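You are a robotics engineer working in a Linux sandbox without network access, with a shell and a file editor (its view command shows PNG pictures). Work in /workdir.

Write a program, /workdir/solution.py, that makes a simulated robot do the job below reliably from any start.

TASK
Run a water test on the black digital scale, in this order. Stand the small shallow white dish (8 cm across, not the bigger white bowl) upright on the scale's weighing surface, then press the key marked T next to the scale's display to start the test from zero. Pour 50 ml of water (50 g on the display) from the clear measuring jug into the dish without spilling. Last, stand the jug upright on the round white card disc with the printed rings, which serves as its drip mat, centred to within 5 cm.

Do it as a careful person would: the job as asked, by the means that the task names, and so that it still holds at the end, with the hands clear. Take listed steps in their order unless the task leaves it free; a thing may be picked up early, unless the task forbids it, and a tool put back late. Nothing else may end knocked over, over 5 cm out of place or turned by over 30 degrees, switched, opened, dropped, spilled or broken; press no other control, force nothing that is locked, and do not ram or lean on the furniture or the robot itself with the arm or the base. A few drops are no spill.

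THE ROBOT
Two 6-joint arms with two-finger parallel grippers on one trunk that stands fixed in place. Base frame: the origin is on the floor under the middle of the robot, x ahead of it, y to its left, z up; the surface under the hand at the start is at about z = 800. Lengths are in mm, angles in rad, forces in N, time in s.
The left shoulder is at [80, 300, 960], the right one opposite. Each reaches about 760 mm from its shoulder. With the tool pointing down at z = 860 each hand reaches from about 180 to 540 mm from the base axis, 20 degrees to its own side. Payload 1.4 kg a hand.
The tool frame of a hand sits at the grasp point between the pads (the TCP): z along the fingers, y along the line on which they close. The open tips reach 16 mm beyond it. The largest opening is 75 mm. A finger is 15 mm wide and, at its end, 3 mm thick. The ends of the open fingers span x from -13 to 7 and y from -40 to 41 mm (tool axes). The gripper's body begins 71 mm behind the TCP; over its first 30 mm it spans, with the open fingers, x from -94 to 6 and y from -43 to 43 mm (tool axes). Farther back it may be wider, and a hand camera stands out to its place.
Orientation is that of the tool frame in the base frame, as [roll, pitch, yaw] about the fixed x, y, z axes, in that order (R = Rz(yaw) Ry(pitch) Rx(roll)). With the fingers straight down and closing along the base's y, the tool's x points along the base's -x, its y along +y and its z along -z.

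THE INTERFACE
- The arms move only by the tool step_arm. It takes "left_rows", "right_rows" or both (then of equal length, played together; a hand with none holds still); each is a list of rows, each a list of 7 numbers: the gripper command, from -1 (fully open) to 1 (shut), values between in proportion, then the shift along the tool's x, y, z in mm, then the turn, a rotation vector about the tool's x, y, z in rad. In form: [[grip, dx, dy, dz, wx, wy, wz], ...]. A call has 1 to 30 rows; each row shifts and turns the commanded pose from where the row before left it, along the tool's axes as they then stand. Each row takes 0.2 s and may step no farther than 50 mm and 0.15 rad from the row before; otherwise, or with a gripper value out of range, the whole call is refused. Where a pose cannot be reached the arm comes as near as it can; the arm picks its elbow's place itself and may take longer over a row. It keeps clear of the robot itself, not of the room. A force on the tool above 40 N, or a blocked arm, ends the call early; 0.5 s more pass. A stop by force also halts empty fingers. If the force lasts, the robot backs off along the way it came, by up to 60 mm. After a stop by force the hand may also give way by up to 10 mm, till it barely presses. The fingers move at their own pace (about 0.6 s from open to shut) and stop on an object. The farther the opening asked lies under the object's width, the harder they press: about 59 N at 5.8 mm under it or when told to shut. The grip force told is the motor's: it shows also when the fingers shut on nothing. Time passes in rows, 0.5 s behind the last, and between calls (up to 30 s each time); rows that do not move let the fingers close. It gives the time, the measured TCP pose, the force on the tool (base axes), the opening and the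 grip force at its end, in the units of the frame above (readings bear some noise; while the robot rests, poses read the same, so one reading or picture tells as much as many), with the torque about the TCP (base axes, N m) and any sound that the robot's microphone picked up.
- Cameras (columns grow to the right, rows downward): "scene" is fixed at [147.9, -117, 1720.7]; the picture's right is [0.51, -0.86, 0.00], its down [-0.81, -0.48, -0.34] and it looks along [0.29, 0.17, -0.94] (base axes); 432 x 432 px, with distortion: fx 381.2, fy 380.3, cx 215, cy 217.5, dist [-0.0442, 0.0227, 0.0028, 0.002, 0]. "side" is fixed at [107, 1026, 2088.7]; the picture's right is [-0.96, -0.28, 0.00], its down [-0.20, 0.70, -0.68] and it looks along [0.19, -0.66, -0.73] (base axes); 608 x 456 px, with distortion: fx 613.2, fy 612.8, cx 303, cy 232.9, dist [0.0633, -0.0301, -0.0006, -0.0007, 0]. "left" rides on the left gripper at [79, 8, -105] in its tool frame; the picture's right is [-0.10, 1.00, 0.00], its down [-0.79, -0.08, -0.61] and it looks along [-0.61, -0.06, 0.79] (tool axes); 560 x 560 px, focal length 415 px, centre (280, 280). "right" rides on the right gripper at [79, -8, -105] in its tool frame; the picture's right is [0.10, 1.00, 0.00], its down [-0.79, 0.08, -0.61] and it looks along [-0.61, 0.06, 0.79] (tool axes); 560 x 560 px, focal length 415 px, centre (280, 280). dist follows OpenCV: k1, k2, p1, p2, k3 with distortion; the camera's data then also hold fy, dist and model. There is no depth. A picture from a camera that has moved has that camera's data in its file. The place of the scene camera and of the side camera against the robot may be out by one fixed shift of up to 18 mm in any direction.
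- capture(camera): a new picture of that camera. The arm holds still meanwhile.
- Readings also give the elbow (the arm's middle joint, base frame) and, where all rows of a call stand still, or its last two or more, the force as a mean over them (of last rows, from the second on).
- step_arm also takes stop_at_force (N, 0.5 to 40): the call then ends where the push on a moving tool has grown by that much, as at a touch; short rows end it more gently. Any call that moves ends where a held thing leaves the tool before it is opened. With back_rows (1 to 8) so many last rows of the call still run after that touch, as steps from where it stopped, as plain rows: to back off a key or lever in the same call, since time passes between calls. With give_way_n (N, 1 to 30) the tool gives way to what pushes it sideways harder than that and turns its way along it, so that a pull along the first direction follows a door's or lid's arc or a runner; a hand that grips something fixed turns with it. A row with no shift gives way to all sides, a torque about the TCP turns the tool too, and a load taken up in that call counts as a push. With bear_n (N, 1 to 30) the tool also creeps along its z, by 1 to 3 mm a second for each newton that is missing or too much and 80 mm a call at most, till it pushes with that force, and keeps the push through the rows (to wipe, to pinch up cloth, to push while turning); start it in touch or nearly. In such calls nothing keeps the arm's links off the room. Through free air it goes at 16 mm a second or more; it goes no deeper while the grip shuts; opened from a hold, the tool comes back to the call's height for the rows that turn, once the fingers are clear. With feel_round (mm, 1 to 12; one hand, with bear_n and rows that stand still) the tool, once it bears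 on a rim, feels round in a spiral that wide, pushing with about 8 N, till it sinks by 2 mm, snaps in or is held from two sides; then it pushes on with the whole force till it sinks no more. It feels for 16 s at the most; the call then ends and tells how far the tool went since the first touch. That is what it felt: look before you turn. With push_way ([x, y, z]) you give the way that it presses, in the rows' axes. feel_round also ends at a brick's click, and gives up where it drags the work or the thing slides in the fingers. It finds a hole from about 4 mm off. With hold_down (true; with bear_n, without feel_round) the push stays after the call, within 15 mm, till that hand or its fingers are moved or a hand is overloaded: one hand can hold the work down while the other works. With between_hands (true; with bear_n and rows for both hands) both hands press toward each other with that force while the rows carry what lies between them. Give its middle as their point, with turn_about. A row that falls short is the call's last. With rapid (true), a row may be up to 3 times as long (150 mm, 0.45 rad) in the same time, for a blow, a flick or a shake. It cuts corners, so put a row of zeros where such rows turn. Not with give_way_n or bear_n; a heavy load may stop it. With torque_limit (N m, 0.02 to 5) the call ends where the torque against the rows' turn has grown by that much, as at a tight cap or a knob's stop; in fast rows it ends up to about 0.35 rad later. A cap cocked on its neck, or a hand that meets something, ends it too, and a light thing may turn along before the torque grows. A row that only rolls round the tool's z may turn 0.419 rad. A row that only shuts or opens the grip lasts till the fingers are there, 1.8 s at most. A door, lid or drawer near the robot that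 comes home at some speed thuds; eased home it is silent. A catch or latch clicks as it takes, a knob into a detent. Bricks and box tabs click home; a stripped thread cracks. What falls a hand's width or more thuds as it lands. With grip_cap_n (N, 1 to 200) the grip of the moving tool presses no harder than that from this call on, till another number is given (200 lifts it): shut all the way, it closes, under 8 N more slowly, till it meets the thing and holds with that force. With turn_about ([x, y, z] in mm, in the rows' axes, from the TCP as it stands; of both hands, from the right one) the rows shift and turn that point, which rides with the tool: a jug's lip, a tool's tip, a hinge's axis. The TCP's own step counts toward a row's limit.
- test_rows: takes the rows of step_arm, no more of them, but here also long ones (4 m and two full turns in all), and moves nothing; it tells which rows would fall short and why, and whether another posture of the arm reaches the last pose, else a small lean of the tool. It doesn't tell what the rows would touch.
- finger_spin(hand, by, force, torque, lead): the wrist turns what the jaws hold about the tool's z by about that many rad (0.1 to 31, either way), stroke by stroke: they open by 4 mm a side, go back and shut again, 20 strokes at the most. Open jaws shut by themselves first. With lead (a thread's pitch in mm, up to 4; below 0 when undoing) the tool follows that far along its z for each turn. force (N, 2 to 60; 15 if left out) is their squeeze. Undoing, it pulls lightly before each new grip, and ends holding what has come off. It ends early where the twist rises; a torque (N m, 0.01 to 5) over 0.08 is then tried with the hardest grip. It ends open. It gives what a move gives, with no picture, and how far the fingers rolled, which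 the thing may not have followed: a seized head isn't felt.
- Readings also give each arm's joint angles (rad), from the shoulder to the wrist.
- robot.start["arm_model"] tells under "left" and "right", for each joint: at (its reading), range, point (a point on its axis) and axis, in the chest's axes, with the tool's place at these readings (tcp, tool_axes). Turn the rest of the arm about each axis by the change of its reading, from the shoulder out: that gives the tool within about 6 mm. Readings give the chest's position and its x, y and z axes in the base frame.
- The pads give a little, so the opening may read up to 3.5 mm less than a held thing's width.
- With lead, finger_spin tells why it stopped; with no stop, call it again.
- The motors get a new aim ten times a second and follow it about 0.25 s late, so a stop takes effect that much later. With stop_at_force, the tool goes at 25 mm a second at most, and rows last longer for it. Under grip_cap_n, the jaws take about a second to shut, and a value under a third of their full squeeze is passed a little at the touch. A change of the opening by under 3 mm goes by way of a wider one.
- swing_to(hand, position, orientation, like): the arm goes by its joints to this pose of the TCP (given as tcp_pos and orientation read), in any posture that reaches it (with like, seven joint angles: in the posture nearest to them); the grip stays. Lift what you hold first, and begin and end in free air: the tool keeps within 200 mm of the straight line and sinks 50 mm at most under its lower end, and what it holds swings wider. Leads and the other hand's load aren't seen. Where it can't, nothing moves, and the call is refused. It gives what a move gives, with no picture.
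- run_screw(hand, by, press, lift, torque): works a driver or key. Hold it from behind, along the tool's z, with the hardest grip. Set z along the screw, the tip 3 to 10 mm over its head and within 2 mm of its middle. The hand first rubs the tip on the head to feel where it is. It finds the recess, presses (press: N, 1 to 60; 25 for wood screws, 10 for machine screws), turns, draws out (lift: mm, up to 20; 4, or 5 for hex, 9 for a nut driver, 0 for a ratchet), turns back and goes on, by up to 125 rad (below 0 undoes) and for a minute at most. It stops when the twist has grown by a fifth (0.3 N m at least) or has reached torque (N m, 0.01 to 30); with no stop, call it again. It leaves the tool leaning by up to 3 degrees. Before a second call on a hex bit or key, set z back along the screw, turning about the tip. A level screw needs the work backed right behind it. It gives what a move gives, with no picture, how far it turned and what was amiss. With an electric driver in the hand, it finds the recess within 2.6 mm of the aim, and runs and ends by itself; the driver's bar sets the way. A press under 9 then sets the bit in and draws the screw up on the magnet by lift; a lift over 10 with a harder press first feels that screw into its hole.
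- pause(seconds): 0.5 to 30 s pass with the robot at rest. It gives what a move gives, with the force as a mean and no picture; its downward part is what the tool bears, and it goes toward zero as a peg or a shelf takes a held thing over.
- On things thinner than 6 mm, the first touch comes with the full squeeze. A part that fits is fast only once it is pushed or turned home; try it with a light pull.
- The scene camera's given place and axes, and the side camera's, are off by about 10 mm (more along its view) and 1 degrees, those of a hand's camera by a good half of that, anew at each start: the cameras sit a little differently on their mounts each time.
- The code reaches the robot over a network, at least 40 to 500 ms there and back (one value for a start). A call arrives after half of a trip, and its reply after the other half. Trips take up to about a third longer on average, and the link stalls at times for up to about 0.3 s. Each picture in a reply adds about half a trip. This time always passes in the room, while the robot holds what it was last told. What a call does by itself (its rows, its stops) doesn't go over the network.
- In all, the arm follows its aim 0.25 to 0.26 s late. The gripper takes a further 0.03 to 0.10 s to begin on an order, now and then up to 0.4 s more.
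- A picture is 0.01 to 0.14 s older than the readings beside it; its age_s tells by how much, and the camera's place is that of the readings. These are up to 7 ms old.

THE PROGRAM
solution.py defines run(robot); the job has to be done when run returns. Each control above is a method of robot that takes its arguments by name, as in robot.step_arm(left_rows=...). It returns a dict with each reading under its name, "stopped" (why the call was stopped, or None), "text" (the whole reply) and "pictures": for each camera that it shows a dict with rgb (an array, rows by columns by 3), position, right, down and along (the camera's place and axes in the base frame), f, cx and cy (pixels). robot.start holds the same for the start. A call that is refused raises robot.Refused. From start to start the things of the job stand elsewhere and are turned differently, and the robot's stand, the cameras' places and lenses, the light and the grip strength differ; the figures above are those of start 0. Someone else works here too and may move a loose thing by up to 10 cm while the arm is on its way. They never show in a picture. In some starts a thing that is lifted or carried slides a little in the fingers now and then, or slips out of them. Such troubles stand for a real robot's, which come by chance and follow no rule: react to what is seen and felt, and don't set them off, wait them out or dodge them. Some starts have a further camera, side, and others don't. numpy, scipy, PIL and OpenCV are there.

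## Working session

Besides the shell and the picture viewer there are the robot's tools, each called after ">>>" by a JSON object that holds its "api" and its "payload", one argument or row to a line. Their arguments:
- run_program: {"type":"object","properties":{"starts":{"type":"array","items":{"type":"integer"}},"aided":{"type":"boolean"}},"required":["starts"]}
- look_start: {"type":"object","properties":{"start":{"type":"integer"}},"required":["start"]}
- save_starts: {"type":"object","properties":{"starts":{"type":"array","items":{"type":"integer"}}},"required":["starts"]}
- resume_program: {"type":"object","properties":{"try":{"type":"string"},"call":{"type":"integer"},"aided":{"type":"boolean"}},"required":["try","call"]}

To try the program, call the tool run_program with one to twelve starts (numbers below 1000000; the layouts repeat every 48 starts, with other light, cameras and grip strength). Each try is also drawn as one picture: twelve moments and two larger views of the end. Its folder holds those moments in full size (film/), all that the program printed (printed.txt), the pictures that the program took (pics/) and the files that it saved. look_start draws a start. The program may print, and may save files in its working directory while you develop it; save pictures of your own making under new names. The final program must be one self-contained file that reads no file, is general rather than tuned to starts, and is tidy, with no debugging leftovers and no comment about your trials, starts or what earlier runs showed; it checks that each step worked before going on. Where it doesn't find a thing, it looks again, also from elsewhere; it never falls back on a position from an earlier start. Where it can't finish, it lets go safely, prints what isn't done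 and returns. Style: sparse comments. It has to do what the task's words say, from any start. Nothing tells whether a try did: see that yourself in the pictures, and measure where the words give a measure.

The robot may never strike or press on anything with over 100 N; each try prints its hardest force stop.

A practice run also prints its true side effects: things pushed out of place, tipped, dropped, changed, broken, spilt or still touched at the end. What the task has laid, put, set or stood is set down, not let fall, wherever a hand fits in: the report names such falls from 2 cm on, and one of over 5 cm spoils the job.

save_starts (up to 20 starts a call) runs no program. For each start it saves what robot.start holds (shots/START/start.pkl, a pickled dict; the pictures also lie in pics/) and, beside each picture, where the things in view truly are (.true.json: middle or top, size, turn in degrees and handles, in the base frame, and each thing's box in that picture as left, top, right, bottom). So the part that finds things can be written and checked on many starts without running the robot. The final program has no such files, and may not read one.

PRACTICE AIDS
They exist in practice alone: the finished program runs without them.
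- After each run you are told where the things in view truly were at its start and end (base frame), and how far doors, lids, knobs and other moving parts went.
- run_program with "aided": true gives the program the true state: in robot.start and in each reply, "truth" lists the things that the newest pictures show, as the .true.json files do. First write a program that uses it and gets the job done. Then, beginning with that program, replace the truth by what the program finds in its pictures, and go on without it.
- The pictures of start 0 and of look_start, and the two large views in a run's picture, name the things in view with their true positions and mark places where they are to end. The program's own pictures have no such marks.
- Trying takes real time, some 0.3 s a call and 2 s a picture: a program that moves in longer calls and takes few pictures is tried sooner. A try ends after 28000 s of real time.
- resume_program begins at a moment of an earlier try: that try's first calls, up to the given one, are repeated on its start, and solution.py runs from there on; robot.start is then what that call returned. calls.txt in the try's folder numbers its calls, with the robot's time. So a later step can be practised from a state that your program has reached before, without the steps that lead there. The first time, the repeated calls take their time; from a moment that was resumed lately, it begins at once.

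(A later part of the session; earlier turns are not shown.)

```bash
cd /workdir/dev/parts; cat c_view.py d_things.py
```

```text
# ---------------------------------------------------------------- pictures

FINGERTIPS = np.array([[4.0, 40.0, TIP], [4.0, -40.0, TIP]])


def sample(image, pixels):
    """Image values at pixel places of any shape; 0 outside."""
    flat = pixels.reshape(-1, 2).astype(np.float32)
    padded = np.resize(flat, (-(-len(flat) // 512), 512, 2))
    values = cv2.remap(image, padded, None, cv2.INTER_LINEAR)
    return values.reshape(-1, *image.shape[2:])[:len(flat)].reshape(*pixels.shape[:-1], *image.shape[2:])


def sheet(pose, half_x, half_y, step):
    """Points of a flat patch, laid out as a picture with x up and y to the left."""
    xs, ys = (np.arange(half - step / 2, -half, -step) for half in (half_x, half_y))
    return apply(pose, grid(xs, ys, [0]).T).reshape(len(xs), len(ys), 3)


def finger_mask(mount, gap, project, shape):
    """1 where the hand's own fingers do not hide the picture."""
    mask = np.ones(shape, np.uint8)
    for part in hand_parts(gap):
        pixels = project(apply(inv(mount), part))
        cv2.fillConvexPoly(mask, cv2.convexHull(pixels.astype(np.int32)), 0)
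    return cv2.erode(mask, np.ones((25, 25), np.uint8), borderValue=1)


class View:
    """A picture with the place of its camera."""

    def __init__(self, picture, arm=None):
        self.rgb, self.arm = np.asarray(picture["rgb"], np.float32), arm
        self.focal = np.array([picture["f"], picture.get("fy", picture["f"])])
        self.centre = np.array([picture["cx"], picture["cy"]])
        self.distortion = picture.get("dist")
        self.given = camera_pose(*(picture[name] for name in ("position", "right", "down", "along")))
        self.free = np.ones(self.rgb.shape[:2], np.uint8)
        if arm:
            self.joints = arm.joints - arm.offset
            self.free = finger_mask(arm.mount, arm.gap, self.lens, self.free.shape)
        self.slopes = {}

    @property
    def camera(self):
        if not self.arm:
            return self.given
        return forward(self.arm.shoulder, self.joints + self.arm.offset) @ self.arm.mount

    def lens(self, local):
        flat = local[..., :2] / np.maximum(local[..., 2:], 1.0)
        if self.distortion is not None:
            k1, k2, p1, p2, k3 = self.distortion
            x, y = flat[..., :1], flat[..., 1:]
            r = np.minimum(x * x + y * y, 1.0)
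            flat = flat * (1 + r * (k1 + r * (k2 + r * k3))) + np.concatenate(
                [2 * p1 * x * y + p2 * (r + 2 * x * x), 2 * p2 * x * y + p1 * (r + 2 * y * y)], -1)
        return np.clip(flat * self.focal + self.centre, -5000, 5000)

    def project(self, points):
        return self.lens(apply(inv(self.camera), points))

    def colours(self, points):
        """Colours at points in the room, and whether the picture shows them."""
        pixels = self.project(points)
        return sample(self.rgb, pixels), sample(self.free, pixels) > 0

    def slope(self, mix, blur):
        """Gradient of a mix of the log colours, squashed so that any clear edge is near 1."""
        if (mix, blur) not in self.slopes:
            image = np.log(cv2.GaussianBlur(self.rgb, (0, 0), blur) + 12) @ np.float32(mix)
            slope = np.dstack(np.gradient(image)[::-1]) * np.float32(2.5 * blur)
            self.slopes[mix, blur] = slope / (norm(slope, axis=-1, keepdims=True) + np.float32(0.08))
        return self.slopes[mix, blur]


def wooden(colours):
    red, green, blue = np.moveaxis(colours, -1, 0)
    return (red > 1.22 * blue) & (red > green) & (green > blue) & (red > 50)


def bare_wood(view, points):
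    """Which points of a sheet show the bench's own colour in this view."""
    colours, shown = view.colours(points)
    if view.arm:
        shown &= norm(points - origin(view.camera), axis=-1) < 700
    typical = shown & wooden(colours)
    if not typical.any():
        return typical
    logs = np.log(cv2.GaussianBlur(colours, (0, 0), 0.7) + 8)
    red, green, blue = np.moveaxis(logs - np.median(logs[typical], axis=0), -1, 0)
    return shown & (np.abs(red - blue - 0.04) < 0.22) & (np.abs(red + blue - 2 * green) < 0.12) & (red > -0.8)


def fingertip_pixels(views):
    """Where the tips of the open fingers show; they are what stays dark in all the pictures."""
    image = np.percentile([view.rgb.mean(-1) for view in views], 75, axis=0)
    dark = (image < 0.55 * np.median(image[:180])).astype(np.uint8)
    labels = cv2.connectedComponents(cv2.morphologyEx(dark, cv2.MORPH_OPEN, np.ones((3, 3), np.uint8))[:330])[1]
    tips = []
    for pad in apply(inv(nominal_mount(views[0].arm.hand)), FINGERTIPS * [1, 1.1, -0.6]):
        column, row = views[0].lens(pad).astype(int)
        window = labels[row - 15:row + 15, column - 25:column + 25]
        rows, columns = np.nonzero(labels == np.bincount(window[window > 0], minlength=1).argmax())
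        tips.append((columns[rows < rows.min() + 6].mean(), rows.min()))
    return np.array(tips)


class Calibration:
    """Finds the joint offsets and camera mounts that make the bench's grain agree in all views."""

    AREA = sheet(shift(550, 0, TABLE), 320, 520, 1.0)
    SPREAD = np.tile([0.5, 0.3, 0.4, 2.5, 2.5, 2.5, 4, 4, 8, 0.4, 0.4, 0.4, 1.5, 1.5, 1.5], 2)

    def __init__(self, arms):
        self.arms, self.values = arms, np.zeros(30)
        self.views, self.features, self.links, self.tips = [], [], [], {}

    def add(self, view):
        colours, shown = view.colours(self.AREA)
        near = norm(self.AREA - origin(view.camera), axis=-1) < 620
        mask = cv2.erode((shown & near & wooden(colours)).astype(np.uint8), np.ones((11, 11), np.uint8))
        grain = np.log(colours.mean(-1) + 5)
        grain = np.clip(128 + 900 * (grain - cv2.GaussianBlur(grain, (0, 0), 8)), 0, 255)
        keys, codes = cv2.SIFT_create(contrastThreshold=0.008).detectAndCompute(grain.astype(np.uint8), mask)
        if len(keys) < 30:
            return
        points = sample(self.AREA, np.array([key.pt for key in keys]))
        rays = apply(inv(view.camera), points)
        rays /= rays[:, 2:]
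        for index, (other_points, other_rays, other_codes) in enumerate(self.features):
            pairs = np.array([(m.queryIdx, m.trainIdx) for m, second in
                              cv2.BFMatcher().knnMatch(codes, other_codes, k=2)
                              if m.distance < 0.8 * second.distance], int).reshape(-1, 2)
            pairs = pairs[norm(points[pairs[:, 0]] - other_points[pairs[:, 1]], axis=1) < 110]
            if len(pairs) < 14:
                continue
            agree = cv2.findHomography(points[pairs[:, 0], :2], other_points[pairs[:, 1], :2], cv2.RANSAC, 1.2)[1]
            pairs = pairs[np.flatnonzero(agree)]
            if len(pairs) >= 14:
                pairs = pairs[np.linspace(0, len(pairs) - 1, min(len(pairs), 30)).astype(int)]
                self.links += [(len(self.views), index, *rays[a], *other_rays[b]) for a, b in pairs]
        self.views.append(view)
        self.features.append((points, rays, codes))

    def fit(self):
        """Updates the arms; returns the typical disagreement that is left, in pixels."""
        links = np.array(self.links)
        ends = [(links[:, 0].astype(int), links[:, 2:5]), (links[:, 1].astype(int), links[:, 5:8])]
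        joints = np.array([view.joints for view in self.views])
        is_left = np.array([view.arm.hand == "left" for view in self.views])[:, None, None]

        def geometries(values):
            return [true_geometry(hand, part) for hand, part in zip(SIDE, values.reshape(2, -1))]

        def misses(values):
            cameras = np.where(is_left, *(forward(shoulder, joints + offset) @ mount
                                          for shoulder, offset, mount in geometries(values)))
            result = []
            for (a, ray), (b, other_ray) in (ends, ends[::-1]):
                way = np.einsum("nij,nj->ni", cameras[a, :3, :3], ray)
                point = origin(cameras[a]) + way * ((TABLE - cameras[a, 2, 3]) / way[:, 2])[:, None]
                local = np.einsum("nji,nj->ni", cameras[b, :3, :3], point - origin(cameras[b]))
                result.append((local[:, :2] / local[:, 2:] - other_ray[:, :2]) * self.views[0].focal)
            return np.vstack(result)

        def residuals(values, weight):
            tips = [self.views[0].lens(apply(inv(mount), FINGERTIPS)) - self.tips[hand]
                    for hand, (_, _, mount) in zip(SIDE, geometries(values))]
            return np.r_[(misses(values) * weight).ravel(), 2 * np.arcsinh(np.ravel(tips) / 2), values / self.SPREAD]

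        for reach in (30, 10, 3, 1.5, 1.5):
            weight = 0.2 / np.hypot(1, norm(misses(self.values), axis=1, keepdims=True) / reach)
            self.values = least_squares(residuals, self.values, args=(weight,), x_scale=self.SPREAD, max_nfev=4).x
        for hand, part in zip(SIDE, self.values.reshape(2, -1)):
            self.arms[hand].adopt(part)
        return np.median(norm(misses(self.values), axis=1))


# ---------------------------------------------------------------- things
# An edge is three points: one on it, one further along it, and one on the side that is higher
# in the thing's colour mix.

PALE = (-0.7, 0.0, 1.0)
BRIGHT = (0.5, 0.5, 0.0)
DIGITS = (  # 0 to 9 in the display's typeface, as 22 rows of 16 bits
    "000003c00ff01ff83c383c3c381c781c781e781e781e781e781e781e781c381c381c3c3c1e780ff007e00000",
    "0000000007c00fc03fc039c021c001c001c001c001c001c001c001c001c001c001c001c003fc3ffe3ffe0000",
    "000007c01ff83ffc3c3c381c001c001c003c007c00f801f003e007c00f001e003c003c007ffc7ffe7ffc0000",
    "000003801ff03ff83c7c783c003c003c003c00f803e003e003f8003c001c001e781e783c3e7c3ff80ff00000",
    "0000000000f801f801f803f803f807380e380e381c38383838387078707e7fff7fff00380038003800380000",
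    "00001fc03ffc3ff83c0038003800380039e03ff83ffc3c3c001e001e001e001e301e783c3c7c1ff80ff00000",
    "000003800ff01ff83e3c3c183800780078007bf07ff87e7c783c781e781e781e381e3c3c1e7c1ff807f00000",
    "00007fc07ffc7ffc003c003c0038007000f000e001e001c003c003800780078007000f000f000f000f000000",
    "000003801ff03ff83c3c783c781c383c383c1ff80ff01ff03c3c781c781e781e781e781e3c3c3ff80ff00000",
    "000007c01ff03ff83c78783c781c781c781c781e783e3efe1ffe0f9c001c001c003c38383ef81ff00fe00000",
)
GLYPHS = [cv2.resize(np.float32(bits), (48, 66)) for bits in
          np.unpackbits(np.frombuffer(bytes.fromhex("".join(DIGITS)), np.uint8)).reshape(10, 22, 16)]


def polyline(points, inside):
    points = np.asarray(points, float)
    middles = (points[1:] + points[:-1]) / 2
    return np.stack([middles, points[1:], middles + inside(middles)], 1)


def ring(radius, z, sign=1, count=36):
    return polyline(circle(radius, z, np.linspace(0, 360, count + 1)), lambda p: p * [-0.05 * sign, -0.05 * sign, 0])


def rectangle(x, half_x, half_y, z, sign, counts):
    edges = []
    for side in (1, -1):
        edges.append(polyline(np.linspace((side * half_x, -0.9 * half_y, z), (side * half_x, 0.9 * half_y, z),
                                          counts[0] + 1), lambda p: np.array([-side * sign, 0, 0])))
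        edges.append(polyline(np.linspace((-0.9 * half_x, side * half_y, z), (0.9 * half_x, side * half_y, z),
                                          counts[1] + 1), lambda p: np.array([0, -side * sign, 0])))
    return np.vstack(edges) + [x, 0, 0]


def flanks(low, high, radii, eye, count, widen=1.0):
    """The two outline edges of a cone, widened along y, as seen from `eye` (one a pose)."""
    low, high, stretch = np.array(low, float), np.array(high, float), np.array([1, widen, 1])
    length = norm(high - low)
    axis, sight = (high - low) / length, eye / stretch - low
    along = (sight @ axis)[:, None]
    distance = norm(sight - along * axis, axis=-1, keepdims=True) + 1e-6
    toward = (sight - along * axis) / distance
    cosine = np.clip((radii[0] + (radii[1] - radii[0]) * along / length) / distance, -1, 1)
    edges = []
    for side in (1, -1):
        out = cosine * toward + side * np.sqrt(1 - cosine ** 2) * np.cross(axis, toward)
        points = np.linspace(low + out * radii[0], high + out * radii[1], count + 1, axis=1)
        middles = (points[:, 1:] + points[:, :-1]) / 2
        edges.append(np.stack([middles, points[:, 1:], middles - out[:, None]], 2))
    return np.concatenate(edges, 1) * stretch


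class Thing:
    """Something with a known outline. Its pose has the origin under its middle."""

    mix, turns = PALE, [0]
    name = height = radius = foot = least = None  # least: the score that counts as seen

    def __init__(self):
        self.pose = None

    def edges(self, eye, detailed):
        raise NotImplementedError

    def outline(self, local):
        return norm(local[..., :2], axis=-1) - self.radius

    def distance(self, points):
        local = apply(inv(self.pose), points)
        return prism(self.outline(local), local[..., 2] - self.height)

    def hull(self):
        angles = np.arange(0, 360, 30)
        return np.vstack([circle(self.foot, 0, angles), circle(self.radius, self.height, angles)])

    def carried(self, pose):
        """How it is held on its way to or from a pose."""
        return pose

    def evidence(self, view, poses, blur_mm, detailed):
        """Summed edge response and the number of edge points in sight, for each pose."""
        camera = view.camera
        edges = self.edges(apply(inv(poses), origin(camera)), detailed)
        local = apply(inv(camera) @ poses, edges.reshape(*edges.shape[:-3], -1, 3))
        point, ahead, inside = np.moveaxis(view.lens(local).reshape(len(poses), -1, 3, 2), 2, 0)
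        normal = (ahead - point)[..., ::-1] * [1, -1]
        normal *= (np.sign(np.sum(normal * (inside - point), -1)) / (norm(normal, axis=-1) + 1e-9))[..., None]
        pixels = blur_mm * view.focal[0] / np.median(norm(local[:, 0], axis=-1))
        slope = view.slope(self.mix, 2 ** (np.clip(round(2 * np.log2(pixels)), 0, 7) / 2))
        shown = sample(view.free, point) > 0
        return np.sum(np.sum(sample(slope, point) * normal, -1) * shown, -1), shown.sum(-1), point.shape[1]

    def score(self, views, poses, blur_mm, detailed=True):
        total, shown, count = np.zeros(len(poses)), np.zeros(len(poses)), 1
        for view in views:
            pixels = view.project(apply(poses, (0, 0, self.height / 2)))
            near = np.flatnonzero(np.all(np.abs(pixels - view.centre) < view.centre + 80, -1))
            for part in np.array_split(near, len(near) // 1500 + 1) if len(near) else []:
                response, seen, count = self.evidence(view, poses[part], blur_mm, detailed)
                total[part] += response
                shown[part] += seen
        return total / np.maximum(shown, 0.7 * count)

    def refine(self, views, pose, moves, stages=((4, 4), (2, 2), (1, 1), (1, 0.3))):
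        """Climbs the score; `moves(size)` gives the small motions that are allowed."""
        for blur_mm, size in stages:
            for _ in range(10):
                poses = pose @ moves(size)
                scores = self.score(views, poses, blur_mm)
                pose = poses[np.argmax(scores)]
                if np.argmax(scores) == 0:
                    break
        return pose, (scores.max() + self.score(views, pose[None], 2.5, False)[0]) / 2

    def fit(self, views, pose, pivot, spread):
        """Like refine, for a thing that may also lean about `pivot`: samples ever closer to the best."""
        random, mean, cover = np.random.default_rng(0), np.zeros(6), np.eye(6)
        for blur_mm in (4, 4, 3, 3, 2, 2, 2, 1.4, 1.4, 1, 1, 1):
            steps = random.multivariate_normal(mean, cover, 240)
            poses = pose @ shift(*pivot) @ twist(steps * spread) @ shift(*-pivot)
            scores = self.score(views, poses, blur_mm)
            best = np.argsort(0.004 * np.sum(steps ** 2, 1) - scores)[:36]
            mean, cover = steps[best].mean(0), 0.7 * np.cov(steps[best].T) + 0.3 * cover
        return poses[best[0]], scores[best[0]]

    def slides(self, size):
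        x, y, yaw = grid(*[(0, -size, size)] * 2, (0, -size, size) if len(self.turns) > 1 else (0,))
        return shift(x, y) @ turn(Z, 0.8 * yaw)

    def orient(self, views, pose):
        return pose

    def doubt(self, views, pose):
        return 0.0

    def search(self, views, centre, reach, level):
        """The best match within `reach` (x, y) of `centre`, standing at `level(x, y)`, and its score."""
        x, y, yaw = grid(*(np.arange(-r, r + 1, 8) + c for r, c in zip(reach, centre)), self.turns)
        poses = shift(x, y, level(x, y)) @ turn(Z, yaw)
        scores, found = self.score(views, poses, 5, False), []
        for _ in range(4):
            pose = poses[np.argmax(scores)]
            scores[norm(origin(poses) - origin(pose), axis=-1) < 25] = -1
            pose, score = self.refine(views, self.orient(views, pose), self.slides)
            found.append((pose, score - self.doubt(views, pose)))
        return max(found, key=lambda match: match[1])


class Hub(Thing):
    """The disc's yellow middle, as it shows where the disc is taken for the dish's rim."""

    height = 29.0
    RING = ring(14, height, -1, 30)

    def edges(self, eye, detailed):
        return self.RING


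class Dish(Thing):
    name, height, radius, foot, least = "dish", 30.0, 42.0, 26.0, 0.56
    weight, weight_at, opening, squeeze, berth = 0.85, (0, 0, 12), 30.0, 20.0, 12.0
    play = (5, 5, 5, 6, 6, 1)
    RIM = ring(radius, height - 1, count=48)

    def edges(self, eye, detailed):
        return self.RIM

    def doubt(self, views, pose):
        return max(Hub().score(views, pose[None], 2.5)[0] - 0.25, 0)


class Disc(Thing):
    name, height, radius, foot, least = "disc", 2.0, 46.5, 46.5, 0.5
    RINGS = np.vstack([ring(radius, height), ring(15.5, height, -1, 30)])

    def edges(self, eye, detailed):
        return self.RINGS

    def glimpse(self, view):
        """Pose and score of the best match of the printed rings, which show even through the jug."""
        points = sheet(self.pose @ shift(z=self.height), 150, 150, 1.0)
        colours, shown = view.colours(points)
        blueness = cv2.GaussianBlur(np.log(colours + 12) @ np.float32([-1, 0, 1]), (0, 0), 1)
        blueness -= cv2.GaussianBlur(blueness, (0, 0), 4)
        radii = norm(sheet(shift(), 32, 32, 1.0), axis=-1)
        rings = np.float32(np.interp(radii, [10, 11.5, 14, 16.5, 25.5, 27.3, 29.5], [-5, -8, -9, 0, 0, 2, 0]))
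        rings -= cv2.GaussianBlur(rings, (0, 0), 4)
        matches = cv2.matchTemplate(blueness / (np.abs(blueness) + 0.03), rings, cv2.TM_CCOEFF_NORMED)
        _, score, _, (column, row) = cv2.minMaxLoc(matches * shown[32:-31, 32:-31])
        return shift(*points[row:row + 64, column:column + 64].mean((0, 1))[:2], TABLE), score


class Scale(Thing):
    """The display is on the -x side."""

    name, height, least, mix, turns = "scale", 18.0, 0.58, BRIGHT, np.arange(0, 360, 10)
    HALF = np.array([110.0, 84.0])
    PAN, KEY, DISPLAY = np.array([18.0, 0, 18]), np.array([-86.0, -55, 21]), np.array([-85.0, 0, 18])
    WINDOW = rectangle(DISPLAY[0], 12.25, 30.25, height, 1, (10, 6))
    BODY = np.vstack([WINDOW[::2], rectangle(0, *HALF, 12, -1, (5, 6))])

    def edges(self, eye, detailed):
        return self.WINDOW if detailed else self.BODY

    def outline(self, local):
        return prism(*np.moveaxis(np.abs(local[..., :2]) - self.HALF, -1, 0))

    def hull(self):
        return self.BODY[:, 0]

    def read(self, view, pose):
        """The grams on the display, or None."""
        green = view.colours(sheet(pose @ shift(*self.DISPLAY), 12, 30, 0.25))[0][..., 1] + 1
        ink = 1 - green / cv2.GaussianBlur(cv2.dilate(green, np.ones((25, 25))), (0, 0), 6)
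        ink = np.pad(ink[4:-4, 4:-4], 12)
        matches = np.array([cv2.matchTemplate(ink, glyph, cv2.TM_CCOEFF_NORMED)[8:20].max(0) for glyph in GLYPHS])
        for count in (3, 2, 1):
            columns = np.round(65 + 47.6 * (np.arange(count) - (count - 1) / 2)).astype(int)
            scores = np.array([matches[:, column - 6:column + 7].max(1) for column in columns])
            if scores.max(1).min() > 0.78:
                return int("".join(map(str, scores.argmax(1))))
        return None


class Jug(Thing):
    """The handle is on the +x side and the spout on the -x side."""

    name, height, radius, foot, least, mix = "jug", 145.5, 59.5, 50.5, 0.38, (-0.9, 0.0, 1.0)
    weight, weight_at, opening, squeeze, berth = 6.0, (0, 0, 40), 36.0, 200.0, 20.0
    play = (3, 3, 5, 3, 2.5, 1.5)
    HANDLE = 95.0
    LIP = np.array([-72.0, 0, 145])

    def edges(self, eye, detailed):
        angles = np.arange(0, 361, 6 if detailed else 15)
        spout = detailed * 12.5 * np.exp(-((angles - 180) / 17.0) ** 2)
        rim = polyline(circle(self.radius + spout, self.height, angles), lambda p: p * [-0.002, -0.002, -0.03])
        foot = polyline(circle(self.foot, 3.5, np.linspace(-70, 70, 13 if detailed else 7)),
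                        lambda p: p * [-0.02, -0.02, 0])
        parts = [np.broadcast_to(rim, (len(eye), *rim.shape)),
                 apply(turn(Z, heading(eye)), foot.reshape(-1, 3)).reshape(len(eye), -1, 3, 3),
                 flanks((0, 0, 5), (0, 0, 140), (self.foot, self.radius), eye, 16 if detailed else 8)]
        if detailed:
            parts += [flanks((self.HANDLE, 0, 40), (self.HANDLE, 0, 122), (6.5, 6.5), eye, 10, 1.62),
                      flanks((62, 0, 134), (86, 0, 133), (6.5, 6.5), eye, 5, 1.62)]
        return np.concatenate(parts, 1)

    def outline(self, local):
        along = local[..., 0] - np.clip(local[..., 0], -self.radius, self.HANDLE - 5)
        return np.minimum(super().outline(local), np.hypot(along, local[..., 1]) - 12)

    def hull(self):
        return np.vstack([super().hull(), self.LIP, (self.HANDLE + 7, 0, 35), (self.HANDLE + 7, 0, 138)])

    def carried(self, pose):
        return shift(*origin(pose)[:2], apply(pose, self.hull())[:, Z].min()) @ turn(Z, heading(pose[:3, 0]))

    def slides(self, size):
        x, y, yaw = grid(*[(0, -size, size)] * 3)
        return shift(x, y) @ turn(Z, 0.8 * yaw)

    def orient(self, views, pose):
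        poses = pose @ self.slides(2.5)[::3]
        pose = poses[np.argmax(self.score(views, poses, 2.5, False))]
        poses = pose @ turn(Z, np.arange(0, 360, 2.5))
        return poses[np.argmax(self.score(views, poses, 2.5))]
```

```bash
cd /workdir/dev/parts; cat e_bench.py f_robot.py
```

```text
# ---------------------------------------------------------------- bench

class Bench:
    """Where there is bare wood, and how far a point is from whatever stands about."""

    STEP = 4.0
    AREA = sheet(shift(550, 0, TABLE), 400, 640, STEP)

    def __init__(self, things):
        self.things = things
        self.bare = np.zeros(self.AREA.shape[:2], bool)
        self.front = self.clutter = None

    def map(self, views):
        for view in views:
            self.bare |= bare_wood(view, self.AREA)
        middle = np.abs(self.AREA[0, :, Y]) < 350
        self.front = self.AREA[self.bare[:, middle].mean(1) > 0.6, 0, X].min()
        for thing in self.things:
            self.bare |= thing.outline(apply(inv(thing.pose), self.AREA)) < 20 + 0.25 * thing.height
        taken = np.uint8(~self.bare & (self.AREA[..., X] > self.front + 20))
        taken = cv2.morphologyEx(taken, cv2.MORPH_OPEN, np.ones((3, 3), np.uint8))
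        inside, outside = (cv2.distanceTransform(mask, cv2.DIST_L2, 5) for mask in (taken, 1 - taken))
        self.clutter = (outside - inside) * self.STEP

    def distance(self, points, skip=()):
        """Unknown things are taken to be low, except far out to the left, where tall ones stand."""
        beside = sample(self.clutter, (self.AREA[0, 0, 1::-1] - points[..., 1::-1]) / self.STEP)
        above = points[..., Z] - TABLE
        nearest = np.minimum(prism(beside, above - 55), prism(np.maximum(beside, 390 - points[..., Y]), above - 280))
        for thing in self.things:
            if thing not in skip:
                nearest = np.minimum(nearest, thing.distance(points))
        return nearest


# ---------------------------------------------------------------- looking, moving, gripping

PARK = np.array([0, -45, 108, 78, 0, 0.0])
SURVEY = [(300, 290, 1060, 0, 78, 0), (330, 250, 1070, -35, 70, -85), (380, 270, 1060, -5, 62, -25),
          (470, 230, 1060, -25, 55, 10), (400, 150, 1050, -55, 62, -20), (430, 150, 1050, 0, 62, 100),
          (330, 170, 1060, -25, 72, 65)]  # x, y, z, azimuth, down, roll of the left hand
ARMS_APART = 150.0


def best(scores, what):
    if np.max(scores, initial=-np.inf) == -np.inf:
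        raise Failure("there is no room to " + what)
    return np.argmax(scores)


def merit(room, clearance, least=5.0):
    """Rates ways by their room to the joint limits and their clearance."""
    return np.where((room > 1) & (clearance > least), np.minimum(room, 10) + np.minimum(clearance, 30) / 3, -np.inf)


class Worker:
    """The skills that the job is built from."""

    def __init__(self, robot):
        self.robot = robot
        self.arms = {hand: Arm(robot, hand) for hand in SIDE}
        self.left, self.right = self.arms.values()
        self.things = self.scale, self.dish, self.disc, self.jug = Scale(), Dish(), Disc(), Jug()
        self.bench = Bench(self.things)

    def other(self, arm):
        return self.right if arm is self.left else self.left

    def nearest(self, thing):
        return self.left if origin(thing.pose)[Y] > 0 else self.right

    def apart(self, arm, points):
        other = self.other(arm)
        taken = other.skeleton(np.array([other.aim, *other.planned])).reshape(-1, 3)
        return cKDTree(taken).query(points)[0].min(-1)

    def clearance(self, arm, poses, skip=(), opening=None):
        centres, radii = arm.spheres(poses, opening)
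        gaps = np.minimum(self.bench.distance(centres, skip), centres[..., Z] - TABLE + 8) - radii
        return np.minimum(gaps.min(-1), self.apart(arm, arm.skeleton(poses)) - ARMS_APART)

    def route(self, arm, goal):
        """The lowest way for the empty hand that keeps clear, and the clearance that it lacks."""
        routes = [arm.sweep(arm.aim, goal)]
        for height in (950, 1000, 1040, 1080):
            stops = [arm.raised(pose, max(height, pose[2, 3])) for pose in (arm.aim, goal)]
            routes.append(arm.sweep(arm.aim, *stops, goal))
        routes.append(arm.sweep(arm.aim, stops[0], forward(arm.shoulder, PARK), stops[1], goal))
        ends = self.clearance(arm, np.array([arm.aim, goal]))
        lacks = []
        for route in routes:
            away = norm(origin(route)[:, None] - origin(np.array([arm.aim, goal])), axis=-1)
            needed = np.minimum((ends - 3 + 0.15 * away).min(1), 35)
            lacks.append(max(np.max(needed - self.clearance(arm, route)), 0))
        return routes[np.argmin(lacks)], min(lacks)

    def travel(self, arm, goal):
        arm.follow(self.route(arm, goal)[0])

    def travel_to_best(self, arm, goals, rating, what):
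        """Goes to the goal that rates best once the way there is counted in."""
        routes = {}
        while (choice := best(rating, what)) not in routes:
            routes[choice], lack = self.route(arm, goals[choice])
            rating[choice] -= lack / 5
        arm.follow(routes[choice])

    def park(self, arm):
        arm.opening = FULL_GAP
        if np.abs(arm.solve(arm.aim) - PARK).max() > 3:
            self.travel(arm, forward(arm.shoulder, PARK))

    def level(self, thing):
        def height(x, y):
            if thing is not self.dish:
                return TABLE
            on_scale = self.scale.outline(apply(inv(self.scale.pose), np.stack([x, y, 0 * x], -1))) < 0
            return TABLE + self.scale.height * on_scale
        return height

    def survey(self, calibrate=False):
        """Looks the whole bench over with all cameras and finds the things that are not held."""
        views, arms = [], [arm for arm in self.arms.values() if not arm.held]
        for arm in arms if not calibrate else ():
            self.park(arm)
        for arm in arms:
            side = SIDE[arm.hand]
            for x, y, z, azimuth, down, roll in SURVEY:
                pose = shift(x, y * side, z) @ pointing(azimuth * side, down, roll * side)
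                if self.apart(arm, arm.skeleton(pose)) > ARMS_APART:
                    arm.follow(arm.sweep(arm.aim, pose))
                    views.append(arm.look())
            arm.follow(arm.sweep(arm.aim, forward(arm.shoulder, PARK)))
        if calibrate:
            calibration = Calibration(self.arms)
            for view in views:
                calibration.add(view)
            for hand, arm in self.arms.items():
                calibration.tips[hand] = fingertip_pixels([view for view in views if view.arm is arm])
            calibration.fit()
        overview = View(self.robot.capture(camera="scene")["pictures"]["scene"])
        for thing in self.things:
            if not any(arm.held is thing for arm in self.arms.values()):
                self.find(thing, views, overview)
            for view in views:
                view.slopes.clear()
        self.bench.map(views + [overview])

    def find(self, thing, views, overview):
        whole, level = ((550, 0), (320, 520)), self.level(thing)
        hint, hint_score = thing.search([overview], *whole, level)
        pose, score = thing.search(views, origin(hint), (56, 56), level)
        if score < thing.least:
            pose, score = thing.search(views, *whole, level)
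        if thing.pose is None or max(score, hint_score) >= thing.least:
            thing.pose = hint if score < min(thing.least, hint_score) else pose

    def viewpoints(self, arm, points, distance, skip):
        """Free hand poses whose camera takes in the points, with their ratings."""
        target = (points.min(0) + points.max(0)) / 2
        azimuth, down, roll, stretch, row = grid(range(-75, 76, 15), range(35, 90, 10), range(-105, 106, 35),
                                                 (0.85, 1, 1.2, 1.5, 1.9, 2.4), (0.25, 0.38))
        poses = pointing(heading(target - arm.shoulder) + azimuth, down, roll)
        rays = np.column_stack([0 * row, -row, 1 + 0 * row]) * (distance * stretch)[:, None]
        poses[:, :3, 3] = target - apply(poses @ arm.mount, rays[:, None])[:, 0]
        free = finger_mask(arm.mount, FULL_GAP, arm.view.lens, arm.view.free.shape)
        free = cv2.erode(free, np.ones((31, 31), np.uint8), borderValue=0)
        shown = sample(free, arm.view.lens(apply(inv(poses @ arm.mount), points))).mean(-1)
        keep = (arm.room(poses) > 2) & (shown > 0.6)
        poses, shown, stretch = poses[keep], shown[keep], stretch[keep]
        eyes = origin(poses @ arm.mount)
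        sight = np.linspace(eyes, target, 10, axis=1)[:, 1:-2]
        hidden = np.minimum(self.bench.distance(sight, skip).min(1), self.apart(arm, sight) - 60) < 20
        elevation = np.degrees(np.arcsin((eyes - target)[:, Z] / norm(eyes - target, axis=1)))
        rating = (merit(arm.room(poses), self.clearance(arm, poses), 20) / 10 + 12 * shown - 3 * stretch - 4 * hidden
                  - np.abs(elevation - 52) / 12 - np.abs(arm.solve(poses) - arm.joints).max(1) / 150)
        return poses, rating

    def inspect(self, arm, thing, count):
        """Pictures of a thing from `count` sides, taken from above the height of the jug."""
        points, views = apply(thing.pose, thing.hull()), []
        arm.opening = FULL_GAP
        for _ in range(count):
            poses, rating = self.viewpoints(arm, points, 270 + 0.6 * thing.height, [thing])
            lowest = np.min(arm.spheres(poses)[0][..., Z], axis=1)
            rating -= np.clip(TABLE + self.jug.height + 30 - lowest, 0, None) / 8
            for view in views:
                rating += np.minimum(norm(origin(poses @ arm.mount) - origin(view.camera), axis=1), 220) / 50
            self.travel_to_best(arm, poses, rating, "look at the " + thing.name)
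            views.append(arm.look())
        return views

    def spot(self, thing, views, reach=128):
        """Updates a thing's pose if the pictures show it near where it was."""
        pose, score = thing.search(views, origin(thing.pose), (reach, reach), self.level(thing))
        if score >= thing.least:
            thing.pose = pose
        return score >= thing.least

    def locate(self, arm, thing, count=1):
        """Finds a thing afresh from close by; if it is not near, anywhere on the bench."""
        for _ in range(5):
            last, views = origin(thing.pose), self.inspect(arm, thing, count)
            if self.spot(thing, views):
                if norm(origin(thing.pose) - last) < 40:
                    return views
            elif count < 3:
                count = 3
            else:
                self.survey()
        raise Failure(f"the {thing.name} cannot be found")

    def confirm(self, arm, thing, expected, tolerance):
        """Checks from where the hand is that a thing has stayed; returns its pose as seen."""
        pose, score = thing.refine([arm.look(rest=0)], expected, thing.slides)
        if score < 0.8 * thing.least or norm(origin(pose) - origin(expected)) > tolerance:
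            raise Failure(f"the {thing.name} is not where it was")
        return pose

    def approach(self, grip):
        """Tool poses in the thing's frame: two places to look from, then the grip."""
        if np.all(grip[..., 2, 2] < -0.5):
            return [grip @ shift(z=-125), grip @ shift(z=-55), grip]
        back = -np.sign(grip[Y, Z])
        return [shift(y=70 * back, z=100) @ grip @ turn(Y, 25), shift(y=45 * back) @ grip, grip]

    def rate_grip(self, arm, thing, poses, grips):
        tools = np.stack([poses @ stage for stage in (*self.approach(grips), shift(z=22) @ grips)])
        skip = [thing, self.scale if thing is self.dish else self.disc]
        return merit(arm.room(tools).min(0), self.clearance(arm, tools, skip, thing.opening).min(0))

    def grasp(self, arm, thing, grip, watcher):
        """Closes in by stages, and backs out if the watcher's camera misses the thing at any of them."""
        far, near, _ = self.approach(grip)
        arm.opening = thing.opening
        self.travel(arm, thing.pose @ far)
        if watcher is not arm:
            arm.planned = [thing.pose @ near, thing.pose @ grip]
            self.inspect(watcher, thing, 1)
            arm.planned = []
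        way_back, seen = [], thing.pose
        try:
            for stage in (far, between(far, near, 0.5), near, between(near, grip, 0.5), grip):
                if way_back:
                    arm.line(thing.pose @ stage, pace=12)
                way_back.insert(0, arm.aim)
                if watcher is not arm:
                    seen = self.confirm(watcher, thing, seen, 16 if stage is far else 9)
                elif stage is not grip:
                    thing.pose = self.confirm(arm, thing, thing.pose, 16)
        except Failure:
            arm.line(*way_back, pace=15)
            raise
        arm.settle()
        arm.held, arm.grip, arm.taken_from, arm.lifted = thing, grip, thing.pose, False
        arm.weight_at = apply(inv(grip), thing.weight_at)
        arm.set_opening(0, 7, grip_cap_n=thing.squeeze)
        self.check_grip(arm)
        if watcher is not arm:
            self.park(watcher)

    def check_grip(self, arm):
        if not 1.5 < arm.gap < 20:
            raise Failure(f"the {arm.held.name} is not in the hand")

    def measure_grip(self, arm, view):
        """Finds how the held thing truly hangs in the hand."""
        thing = arm.held
        pose, score = thing.fit([view], arm.pose @ inv(arm.grip), origin(arm.grip), np.array(thing.play))
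        if score > thing.least:
            arm.grip = inv(pose) @ arm.pose

    def lowest_way(self, arm, ends):
        """The two ends, raised until the held thing can go straight from one to the other."""
        thing, routes = arm.held, []
        for height in TABLE + np.array([20, 32, 44, 60, 80, 110, 175]):
            stops = [shift(z=max(height - end[2, 3], 0)) @ end for end in ends]
            poses = straight(stops, 15)
            clearance = min(self.bench.distance(apply(poses, thing.hull()), [thing, self.disc]).min(),
                            self.clearance(arm, poses @ arm.grip, [thing]).min())
            routes.append((min(clearance, thing.berth) + 10 * min(arm.room(poses @ arm.grip).min(), 0), stops))
        return max(routes, key=lambda route: route[0])[1]

    def carry(self, arm, goal, land=False):
        """Takes up the held thing's weight and brings it to a pose; in one call, if it sags much on the way."""
        thing, start = arm.held, arm.aim @ inv(arm.grip)
        first, last = self.lowest_way(arm, [thing.carried(start), thing.carried(goal)])
        loading = np.linspace(arm.weight, thing.weight, 5 if arm.weight < thing.weight else 1)[1:]
        unloading = np.linspace(thing.weight, 0, 5 if land else 1)[1:]
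        for haste in np.arange(1, 2.8, 0.1):
            way = np.concatenate([straight(leg, pace * haste, 2.8 * haste) for leg, pace in
                                  (([start, first], 6), ([first, last], 13), ([last, goal], 6))]) @ arm.grip
            if len(loading) + len(way) + len(unloading) <= ROWS or arm.sag(way, thing, arm.grip).max() < SAFE_SAG:
                break
        arm.lifted = True
        arm.follow([arm.aim] * len(loading) + list(way) + [way[-1]] * len(unloading),
                   np.r_[loading, [thing.weight] * len(way), unloading])
        self.check_grip(arm)

    def set_down(self, arm, spot):
        self.carry(arm, shift(z=-2) @ spot, land=True)
        self.release(arm, spot)

    def release(self, arm, spot):
        far, near, _ = self.approach(arm.grip)
        thing, frame = arm.held, arm.aim @ inv(arm.grip)
        thing.pose, arm.held, arm.weight = spot, None, 0.0
        arm.set_opening(thing.opening, 5, grip_cap_n=200)
        arm.follow(np.concatenate([straight([arm.aim, frame @ near], 10), straight([frame @ near, frame @ far], 25)]))
```

```bash
cd /workdir/dev/parts; cat g_job.py
```

```text
# ---------------------------------------------------------------- the job

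TARGET = 50  # g
HANDLE_GRIPS = {hand: shift(Jug.HANDLE, 3 * side, 84) @ pointing(-90 * side, 14) for hand, side in SIDE.items()}
TILTS = np.array([0, 15, 30, 42, 52, 62])
GRAMS_A_DEGREE = 20
STEPS = {"prepare": "finding the things", "place_dish": "standing the dish on the scale", "tare": "pressing T",
         "pour": "pouring 50 g", "stand_jug": "standing the jug on its mat", "review": "the final check"}


def pouring_pose(spot, azimuth, tilt):
    """Jug pose with the spout toward `azimuth`; the lip is over `spot` from 40 degrees of tilt on."""
    pose = turn(Z, np.asarray(azimuth) + 180) @ shift(55 * np.clip(1 - tilt / 40, 0, 1)) @ turn(Y, -tilt)
    pose = shift(*np.moveaxis(spot, -1, 0)) @ pose @ shift(*-Jug.LIP)
    pose[..., 2, 3] += spot[..., 2] + 13 - apply(pose, (-Jug.foot, 0, 0))[..., 2]
    return pose


def draining_time(head, grams):
    """Seconds till so many grams have run out. `head` grams stand above the lip, which acts as a weir."""
    return 63 * (max(head - grams, 0.01) ** -0.5 - max(head, 1) ** -0.5) if grams > 0 else 0.0


class Job(Worker):
    def __init__(self, robot):
        super().__init__(robot)
        self.display = self.watcher = self.pourer = self.dish_goal = None
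        self.grams, self.dry_tilt, self.cycles = 0, 40, []
        self.steps = list(STEPS)

    def prepare(self):
        for arm in self.arms.values():
            if arm is self.left and arm.joints[0] > 5:
                arm.line(shift(y=arm.shoulder[Y] - arm.aim[Y, 3]) @ arm.aim)
            arm.line(*[arm.raised(arm.aim, z) for z in np.linspace(arm.aim[2, 3], 1040, 7)[1:]])
            arm.follow(arm.sweep(arm.aim, forward(arm.shoulder, PARK)))
        self.survey(calibrate=True)

    # dish

    def plan_pour(self, arm, centre):
        """Rating, lip position and spout direction for pouring into a dish standing at `centre`."""
        across, short = grid(np.arange(30, 61, 2.5), range(0, 17, 4))
        azimuth, grip = heading(centre - arm.shoulder) - SIDE[arm.hand] * across, HANDLE_GRIPS[arm.hand]
        spots = centre + apply(turn(Z, azimuth), (1, 0, 0)) * (9 - short[:, None])
        tools = np.stack([pouring_pose(spots, azimuth, tilt) @ grip for tilt in TILTS[2:]])
        strain = np.maximum(arm.sag(tools[1], self.jug, grip) - SAFE_SAG, 0)
        rating = 1.5 * np.minimum(arm.room(tools).min(0), 7) - short / 2 - strain + across / 30
        return max(zip(rating, spots, azimuth), key=lambda plan: plan[0])

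    def plan_dish(self):
        """The arm that is to pour, and a place as near the pan's middle as it can pour."""
        spots = apply(self.scale.pose @ shift(*Scale.PAN), grid(*[range(-18, 19, 6)] * 2, [0]).T)
        middle = apply(self.scale.pose, Scale.PAN)

        def rating(plan):
            arm, spot = plan
            return self.plan_pour(arm, spot)[0] - norm(spot - middle) / 5 + 12 * (arm is self.nearest(self.disc))

        return max(itertools.product(self.arms.values(), spots), key=rating)

    def dish_in_place(self):
        """On the pan, and within the pouring arm's reach while that is needed."""
        dish = origin(self.dish.pose)
        on_pan = np.abs(apply(inv(self.scale.pose), dish) - Scale.PAN).max() < 40
        return on_pan and (self.grams > 0 or self.pourer is not None and norm(dish - self.dish_goal) < 15)

    def dish_landing(self):
        """Dish pose at its goal, leaning back on its foot no more than the arm's reach demands."""
        arm, spot = self.left, self.dish_goal
        yaw, lean = grid(range(-15, 16, 15), range(0, 33, 2))
        poses = shift(*spot) @ turn(Z, heading(spot - arm.shoulder) + yaw)
        poses = poses @ shift(-Dish.foot) @ turn(Y, -lean) @ shift(Dish.foot)
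        return poses[np.argmax(10 * np.minimum(arm.room(shift(z=22) @ poses @ arm.grip), 2) - lean - np.abs(yaw) / 15)]

    def place_dish(self):
        arm = self.left
        self.park(self.right)
        for _ in range(3):
            self.locate(arm, self.dish)
            if self.dish_in_place():
                return
            dish = origin(self.dish.pose)
            down, yaw = grid(range(76, 45, -6), range(-60, 61, 15))
            grips = shift(-38, 0, 25) @ pointing(0, down, 90)
            poses = shift(*dish) @ turn(Z, heading(dish - arm.shoulder) + yaw)
            choice = best(self.rate_grip(arm, self.dish, poses, grips) + down / 2 - np.abs(yaw) / 20, "take the dish")
            self.dish.pose = poses[choice]
            self.pourer, self.dish_goal = self.plan_dish()
            self.grasp(arm, self.dish, grips[choice], arm)
            self.carry(arm, shift(z=18) @ self.dish_landing())
            arm.settle(2, 2)
            self.measure_grip(arm, arm.look())
            self.set_down(arm, self.dish_landing())
        raise Failure("the dish does not stay on the pan")

    # display

    def watch(self, arm, *others):
        """Points a hand's camera at the display, the dish and any other points."""
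        self.watcher, arm.opening = arm, FULL_GAP
        window = apply(self.scale.pose, Scale.WINDOW[::4, 0])
        points = np.vstack([window, apply(self.dish.pose, Dish.RIM[::8, 0]), *others])
        poses, rating = self.viewpoints(arm, points, 330 if others else 260, self.things)
        sight = origin(poses @ arm.mount) - window.mean(0)
        rating += np.minimum(sight[:, Z] / norm(sight, axis=1) ** 2 * 4000, 10)
        pixels = arm.view.lens(apply(inv(poses @ arm.mount), window))
        rating[np.any((pixels < 20) | (pixels > [540, 200]), (1, 2))] -= 20
        self.travel_to_best(arm, poses, rating, "watch the display")
        view = arm.look()
        self.display, score = self.scale.search([view], origin(self.scale.pose), (16, 16), self.level(self.scale))
        if score < self.scale.least:
            self.locate(arm, self.scale, 2)
            raise Failure("the scale is not where it was")
        return view

    def check_dish(self, view):
        if not self.spot(self.dish, [view], 40) or not self.dish_in_place():
            self.steps[:0] = ["place_dish"] if self.grams else ["place_dish", "tare"]
            raise Failure("the dish is no longer where it was put")

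    def weigh(self, low=0, high=999):
        for _ in range(4):
            view = self.watcher.look(0)
            self.display = self.scale.refine([view], self.display, self.scale.slides, [(0.7, 0.3)])[0]
            grams = self.scale.read(view, self.display)
            if grams is not None and low <= grams <= high:
                return grams
        raise Failure("the display cannot be read")

    def tare(self):
        arm = self.left
        self.watch(arm)
        for depth in (9, 12, 15):
            self.scale.pose = self.display
            key = apply(self.scale.pose, Scale.KEY)
            azimuth, down = grid(heading(key - arm.shoulder) + np.arange(-30, 31, 10), range(70, 35, -8))
            touches = shift(*key) @ pointing(azimuth, down) @ shift(z=-TIP)
            arm.opening = 0
            rating = merit(arm.room(shift(z=60) @ touches), self.clearance(arm, touches, [self.scale]))
            touch = touches[best(rating + down / 8, "reach the T key")]
            self.travel(arm, shift(z=60) @ touch)
            arm.line(shift(z=9) @ touch, pace=12)
            arm.settle()
            for height in range(3, -depth - 1, -3):
                arm.line(shift(z=height) @ touch)
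                if "click" in arm.reply["text"]:
                    break
            arm.line(shift(z=60) @ touch, pace=15)
            self.watch(arm)
            if min(abs(self.weigh()) for _ in range(2)) == 0:
                return
        raise Failure("the display does not go to zero")

    # jug

    def resting_places(self, arm):
        """Jug poses on free wood from which an arm can take the handle, with their ratings."""
        side, grip = SIDE[arm.hand], HANDLE_GRIPS[arm.hand]
        x, y, yaw = grid(range(400, 681, 20), range(60, 421, 20), range(50, 111, 15))
        spots = shift(x, y * side, TABLE)
        spots = spots @ turn(Z, heading(origin(spots) - arm.shoulder) + yaw * side)
        spots = spots[(x > self.bench.front + 75) & (arm.room(spots @ grip) > 2)]
        gaps = self.bench.distance(apply(spots, self.jug.hull() * [1, 1, 0]), [self.jug]).min(1)
        spots, gaps = spots[gaps > 10], gaps[gaps > 10]
        detour = norm(origin(spots) - origin(self.scale.pose), axis=1)
        return spots, self.rate_grip(arm, self.jug, spots, grip) + np.minimum(gaps, 30) / 5 - detour / 60

    def shift_jug(self, arm, spots, rating):
        """Carries the jug by its rim to the best of the spots, or turns it part of the way."""
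        start = self.jug.pose
        rating = rating - norm(origin(spots) - origin(start), axis=1) / 40
        spots, rating = (values[np.argsort(-rating)[:80]] for values in (spots, rating))
        around, facing, down = grid([*range(45, 140, 15), *range(-135, -40, 15)], (90, -90), (80, 70, 60))
        grips = turn(Z, around) @ shift(Jug.radius - 2, 0, 128) @ pointing(facing, down)
        taking = self.rate_grip(arm, self.jug, start, grips) + down / 10
        grips, taking = grips[taking > -np.inf], taking[taking > -np.inf]
        best(taking, "take the jug by its rim")
        yaw = heading(start[:3, 0])
        for share in (1, 0.6, 0.3):
            turns = np.add.outer([0, 360, -360], wrap(heading(spots[:, :3, 0]) - yaw)).ravel() * share
            goals = shift(*np.tile(origin(spots), (3, 1)).T) @ turn(Z, yaw + turns)
            total = np.tile(rating, 3)[:, None] + taking - np.abs(turns)[:, None] / 40
            for part in np.linspace(0, 1, 7):
                way = shift(*(origin(start) + (origin(goals) - origin(start)) * part + [0, 0, 25]).T)
                total[arm.room((way @ turn(Z, yaw + turns * part))[:, None] @ grips) < 3] = -np.inf
            total[np.abs(turns) > 178] = -np.inf
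            order = np.argsort(-total, axis=None)[:300]
            goal, grip = np.unravel_index(order, total.shape)
            total = total[goal, grip] + self.rate_grip(arm, self.jug, goals[goal], grips[grip])
            if total.max() > -np.inf:
                break
        choice = best(total, "move the jug")
        self.grasp(arm, self.jug, grips[grip[choice]], self.other(arm))
        self.set_down(arm, goals[goal[choice]])

    def take_jug(self, arm):
        """Takes the jug by its handle, first standing it where that can be done."""
        self.withdraw()
        grip, places = HANDLE_GRIPS[arm.hand], self.resting_places(arm)
        for _ in range(5):
            nearest = self.nearest(self.jug)
            self.park(self.other(nearest))
            self.locate(nearest, self.jug, 2)
            if nearest is arm and self.rate_grip(arm, self.jug, self.jug.pose, grip) > 9:
                return self.grasp(arm, self.jug, grip, self.other(arm))
            self.shift_jug(nearest, *places)
        raise Failure("the jug's handle stays out of reach")

    def pour(self):
        arm, watcher = self.pourer, self.other(self.pourer)

        def tip(*tilts):
            arm.follow([pouring_pose(spot, azimuth, tilt) @ arm.grip for tilt in tilts])

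        self.take_jug(arm)
        _, spot, azimuth = self.plan_pour(arm, origin(self.dish.pose))
        poses = [pouring_pose(spot, azimuth, tilt) for tilt in TILTS]
        arm.planned = list(np.array([*straight([self.jug.pose, poses[0]], 60, 20), *poses]) @ arm.grip)
        self.check_dish(self.watch(watcher, apply(poses[3], self.jug.hull()[12::2])))
        arm.planned = []
        self.carry(arm, shift(z=10) @ pouring_pose(spot, azimuth, 33))
        self.check_dish(watcher.look(0))
        self.measure_grip(arm, watcher.view)
        _, spot, azimuth = self.plan_pour(arm, origin(self.dish.pose))
        arm.line(pouring_pose(spot, azimuth, 39) @ arm.grip, pace=4)
        arm.settle(2, 2)
        self.measure_grip(arm, watcher.look(0))
        try:
            self.grams = self.weigh(self.grams - 3, self.grams + 60)
            for _ in range(3):
                if self.grams < TARGET - 2:
                    self.dose(tip)
                    arm.hold(8)
                    self.grams = int(np.median([self.weigh(self.grams - 3) for _ in range(3)]))
        finally:
            if arm.weight == self.jug.weight:
                tip(*np.linspace(self.dry_tilt - 3, 36, 5))

    def dose(self, tip):
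        """Keeps a steady stream going, since a trickle scatters, and tips the jug back in time."""
        arm, tilt, start = self.pourer, self.dry_tilt, self.grams
        pace = 1.0 if start < 25 else 0.5
        tip(tilt - 2, tilt - 1, tilt)
        while self.grams < start + 2:
            tilt, clock = tilt + pace, arm.reply["clock"]
            if tilt > TILTS[-1] + 4:
                raise Failure("no water reaches the dish")
            tip(tilt)
            self.cycles.append(arm.reply["clock"] - clock)
            self.grams = self.weigh(start - 2, start + 40)
        period = max(0.6 * (np.median(self.cycles) - 0.7), 0.1)  # s from picture to picture
        lag, needed = 0.7 + period, 1 + int(np.ceil(0.8 / period))
        head, readings = 22 * pace, [self.grams]
        for _ in range(300):
            self.dry_tilt, missing = tilt - 3, TARGET - self.grams
            wait = draining_time(head, missing) - lag
            if wait < period:
                return tip(*[tilt] * round(max(wait, 0) / 0.2), tilt - 3, tilt - 6)
            wanted = min(missing + 16, 40)
            if draining_time(wanted, missing) < lag + 1 + 2 * period:
                wanted = missing + 8
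            if len(readings) >= needed and head < wanted - 7 and tilt < TILTS[-1] + 4:
                tilt += (wanted - head) / GRAMS_A_DEGREE
                tip(tilt)
                head, readings = wanted, []
            last, self.grams = self.grams, self.weigh(self.grams - 2, self.grams + 40)
            head, readings = head - (self.grams - last), readings[2 - 2 * needed:] + [self.grams]
            if len(readings) >= needed:
                rate = max(np.polyfit(period * np.arange(len(readings)), readings, 1)[0], 0)
                head = 10 * rate ** (2 / 3) - (readings[-1] - readings[0]) / 2
        raise Failure("the jug gives no more water")

    def disc_places(self, arm):
        """Jug poses on the disc that can be reached with the handle held, with their ratings."""
        disc, grip = origin(self.disc.pose), HANDLE_GRIPS[arm.hand]
        off, yaw = grid((0, -10, 10, -20, 20, -30), SIDE[arm.hand] * np.arange(40, 151, 10))
        spots = shift(*disc) @ turn(Z, heading(disc - arm.shoulder)) @ shift(off, 0, self.disc.height) @ turn(Z, yaw)
        gaps = self.bench.distance(apply(spots, self.jug.hull()), [self.jug, self.disc]).min(1)
        turns = np.abs(wrap(heading(spots[:, :3, 0]) - heading(self.jug.pose[:3, 0])))
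        return spots, self.rate_grip(arm, self.jug, spots, grip) + np.minimum(gaps, 12) - np.abs(off) / 2 - turns / 40

    def stand_jug(self):
        arm = self.nearest(self.disc)
        if not arm.held:
            self.take_jug(arm)
        self.park(self.other(arm))
        spots, rating = self.disc_places(arm)
        self.set_down(arm, spots[best(rating, "stand the jug on the disc")])
        views = self.locate(arm, self.jug, 2)
        if not self.glimpse_disc(views) and not self.glimpse_disc(self.inspect(arm, self.jug, 4)):
            self.survey()
        if norm((origin(self.jug.pose) - origin(self.disc.pose))[:2]) > 40:
            raise Failure("the jug is not on the disc")

    def glimpse_disc(self, views):
        pose, score = max(map(self.disc.glimpse, views), key=lambda match: match[1])
        if score > 0.42 and norm(origin(pose) - origin(self.disc.pose)) > 25:
            self.disc.pose = pose
        return score > 0.42

    def review(self):
        self.withdraw()
        self.check_dish(self.watch(self.left))
        self.grams = int(np.median([self.weigh() for _ in range(3)]))

    def let_go(self):
        """Sets down whatever a hand still holds and opens it."""
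        for arm in self.arms.values():
            arm.planned = []
        for arm in self.arms.values():
            if not arm.held:
                continue
            if arm.gap < 1.5:
                self.release(arm, shift(*origin(arm.held.pose)[:2], TABLE) @ turn(Z, heading(arm.held.pose[:3, 0])))
            elif not arm.lifted:
                self.release(arm, arm.taken_from)
            else:
                self.park(self.other(arm))
                self.set_down(arm, arm.taken_from)

    def work(self):
        self.let_go()
        while self.steps:
            getattr(self, self.steps[0])()
            self.steps.pop(0)

    def withdraw(self):
        self.let_go()
        for arm in self.arms.values():
            self.park(arm)


def run(robot):
    job = Job(robot)
    for stage, tries in ((job.work, 10), (job.withdraw, 3)):
        for _ in range(tries):
            try:
                stage()
                break
            except (Failure, robot.Refused) as trouble:
                print(trouble)
    if abs(job.grams - TARGET) > 4 and "pour" not in job.steps:
        job.steps.append("pour")
    print(f"the display shows {job.grams} g")
    print("not done: " + ", ".join(STEPS[step] for step in job.steps) if job.steps else "done")
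```

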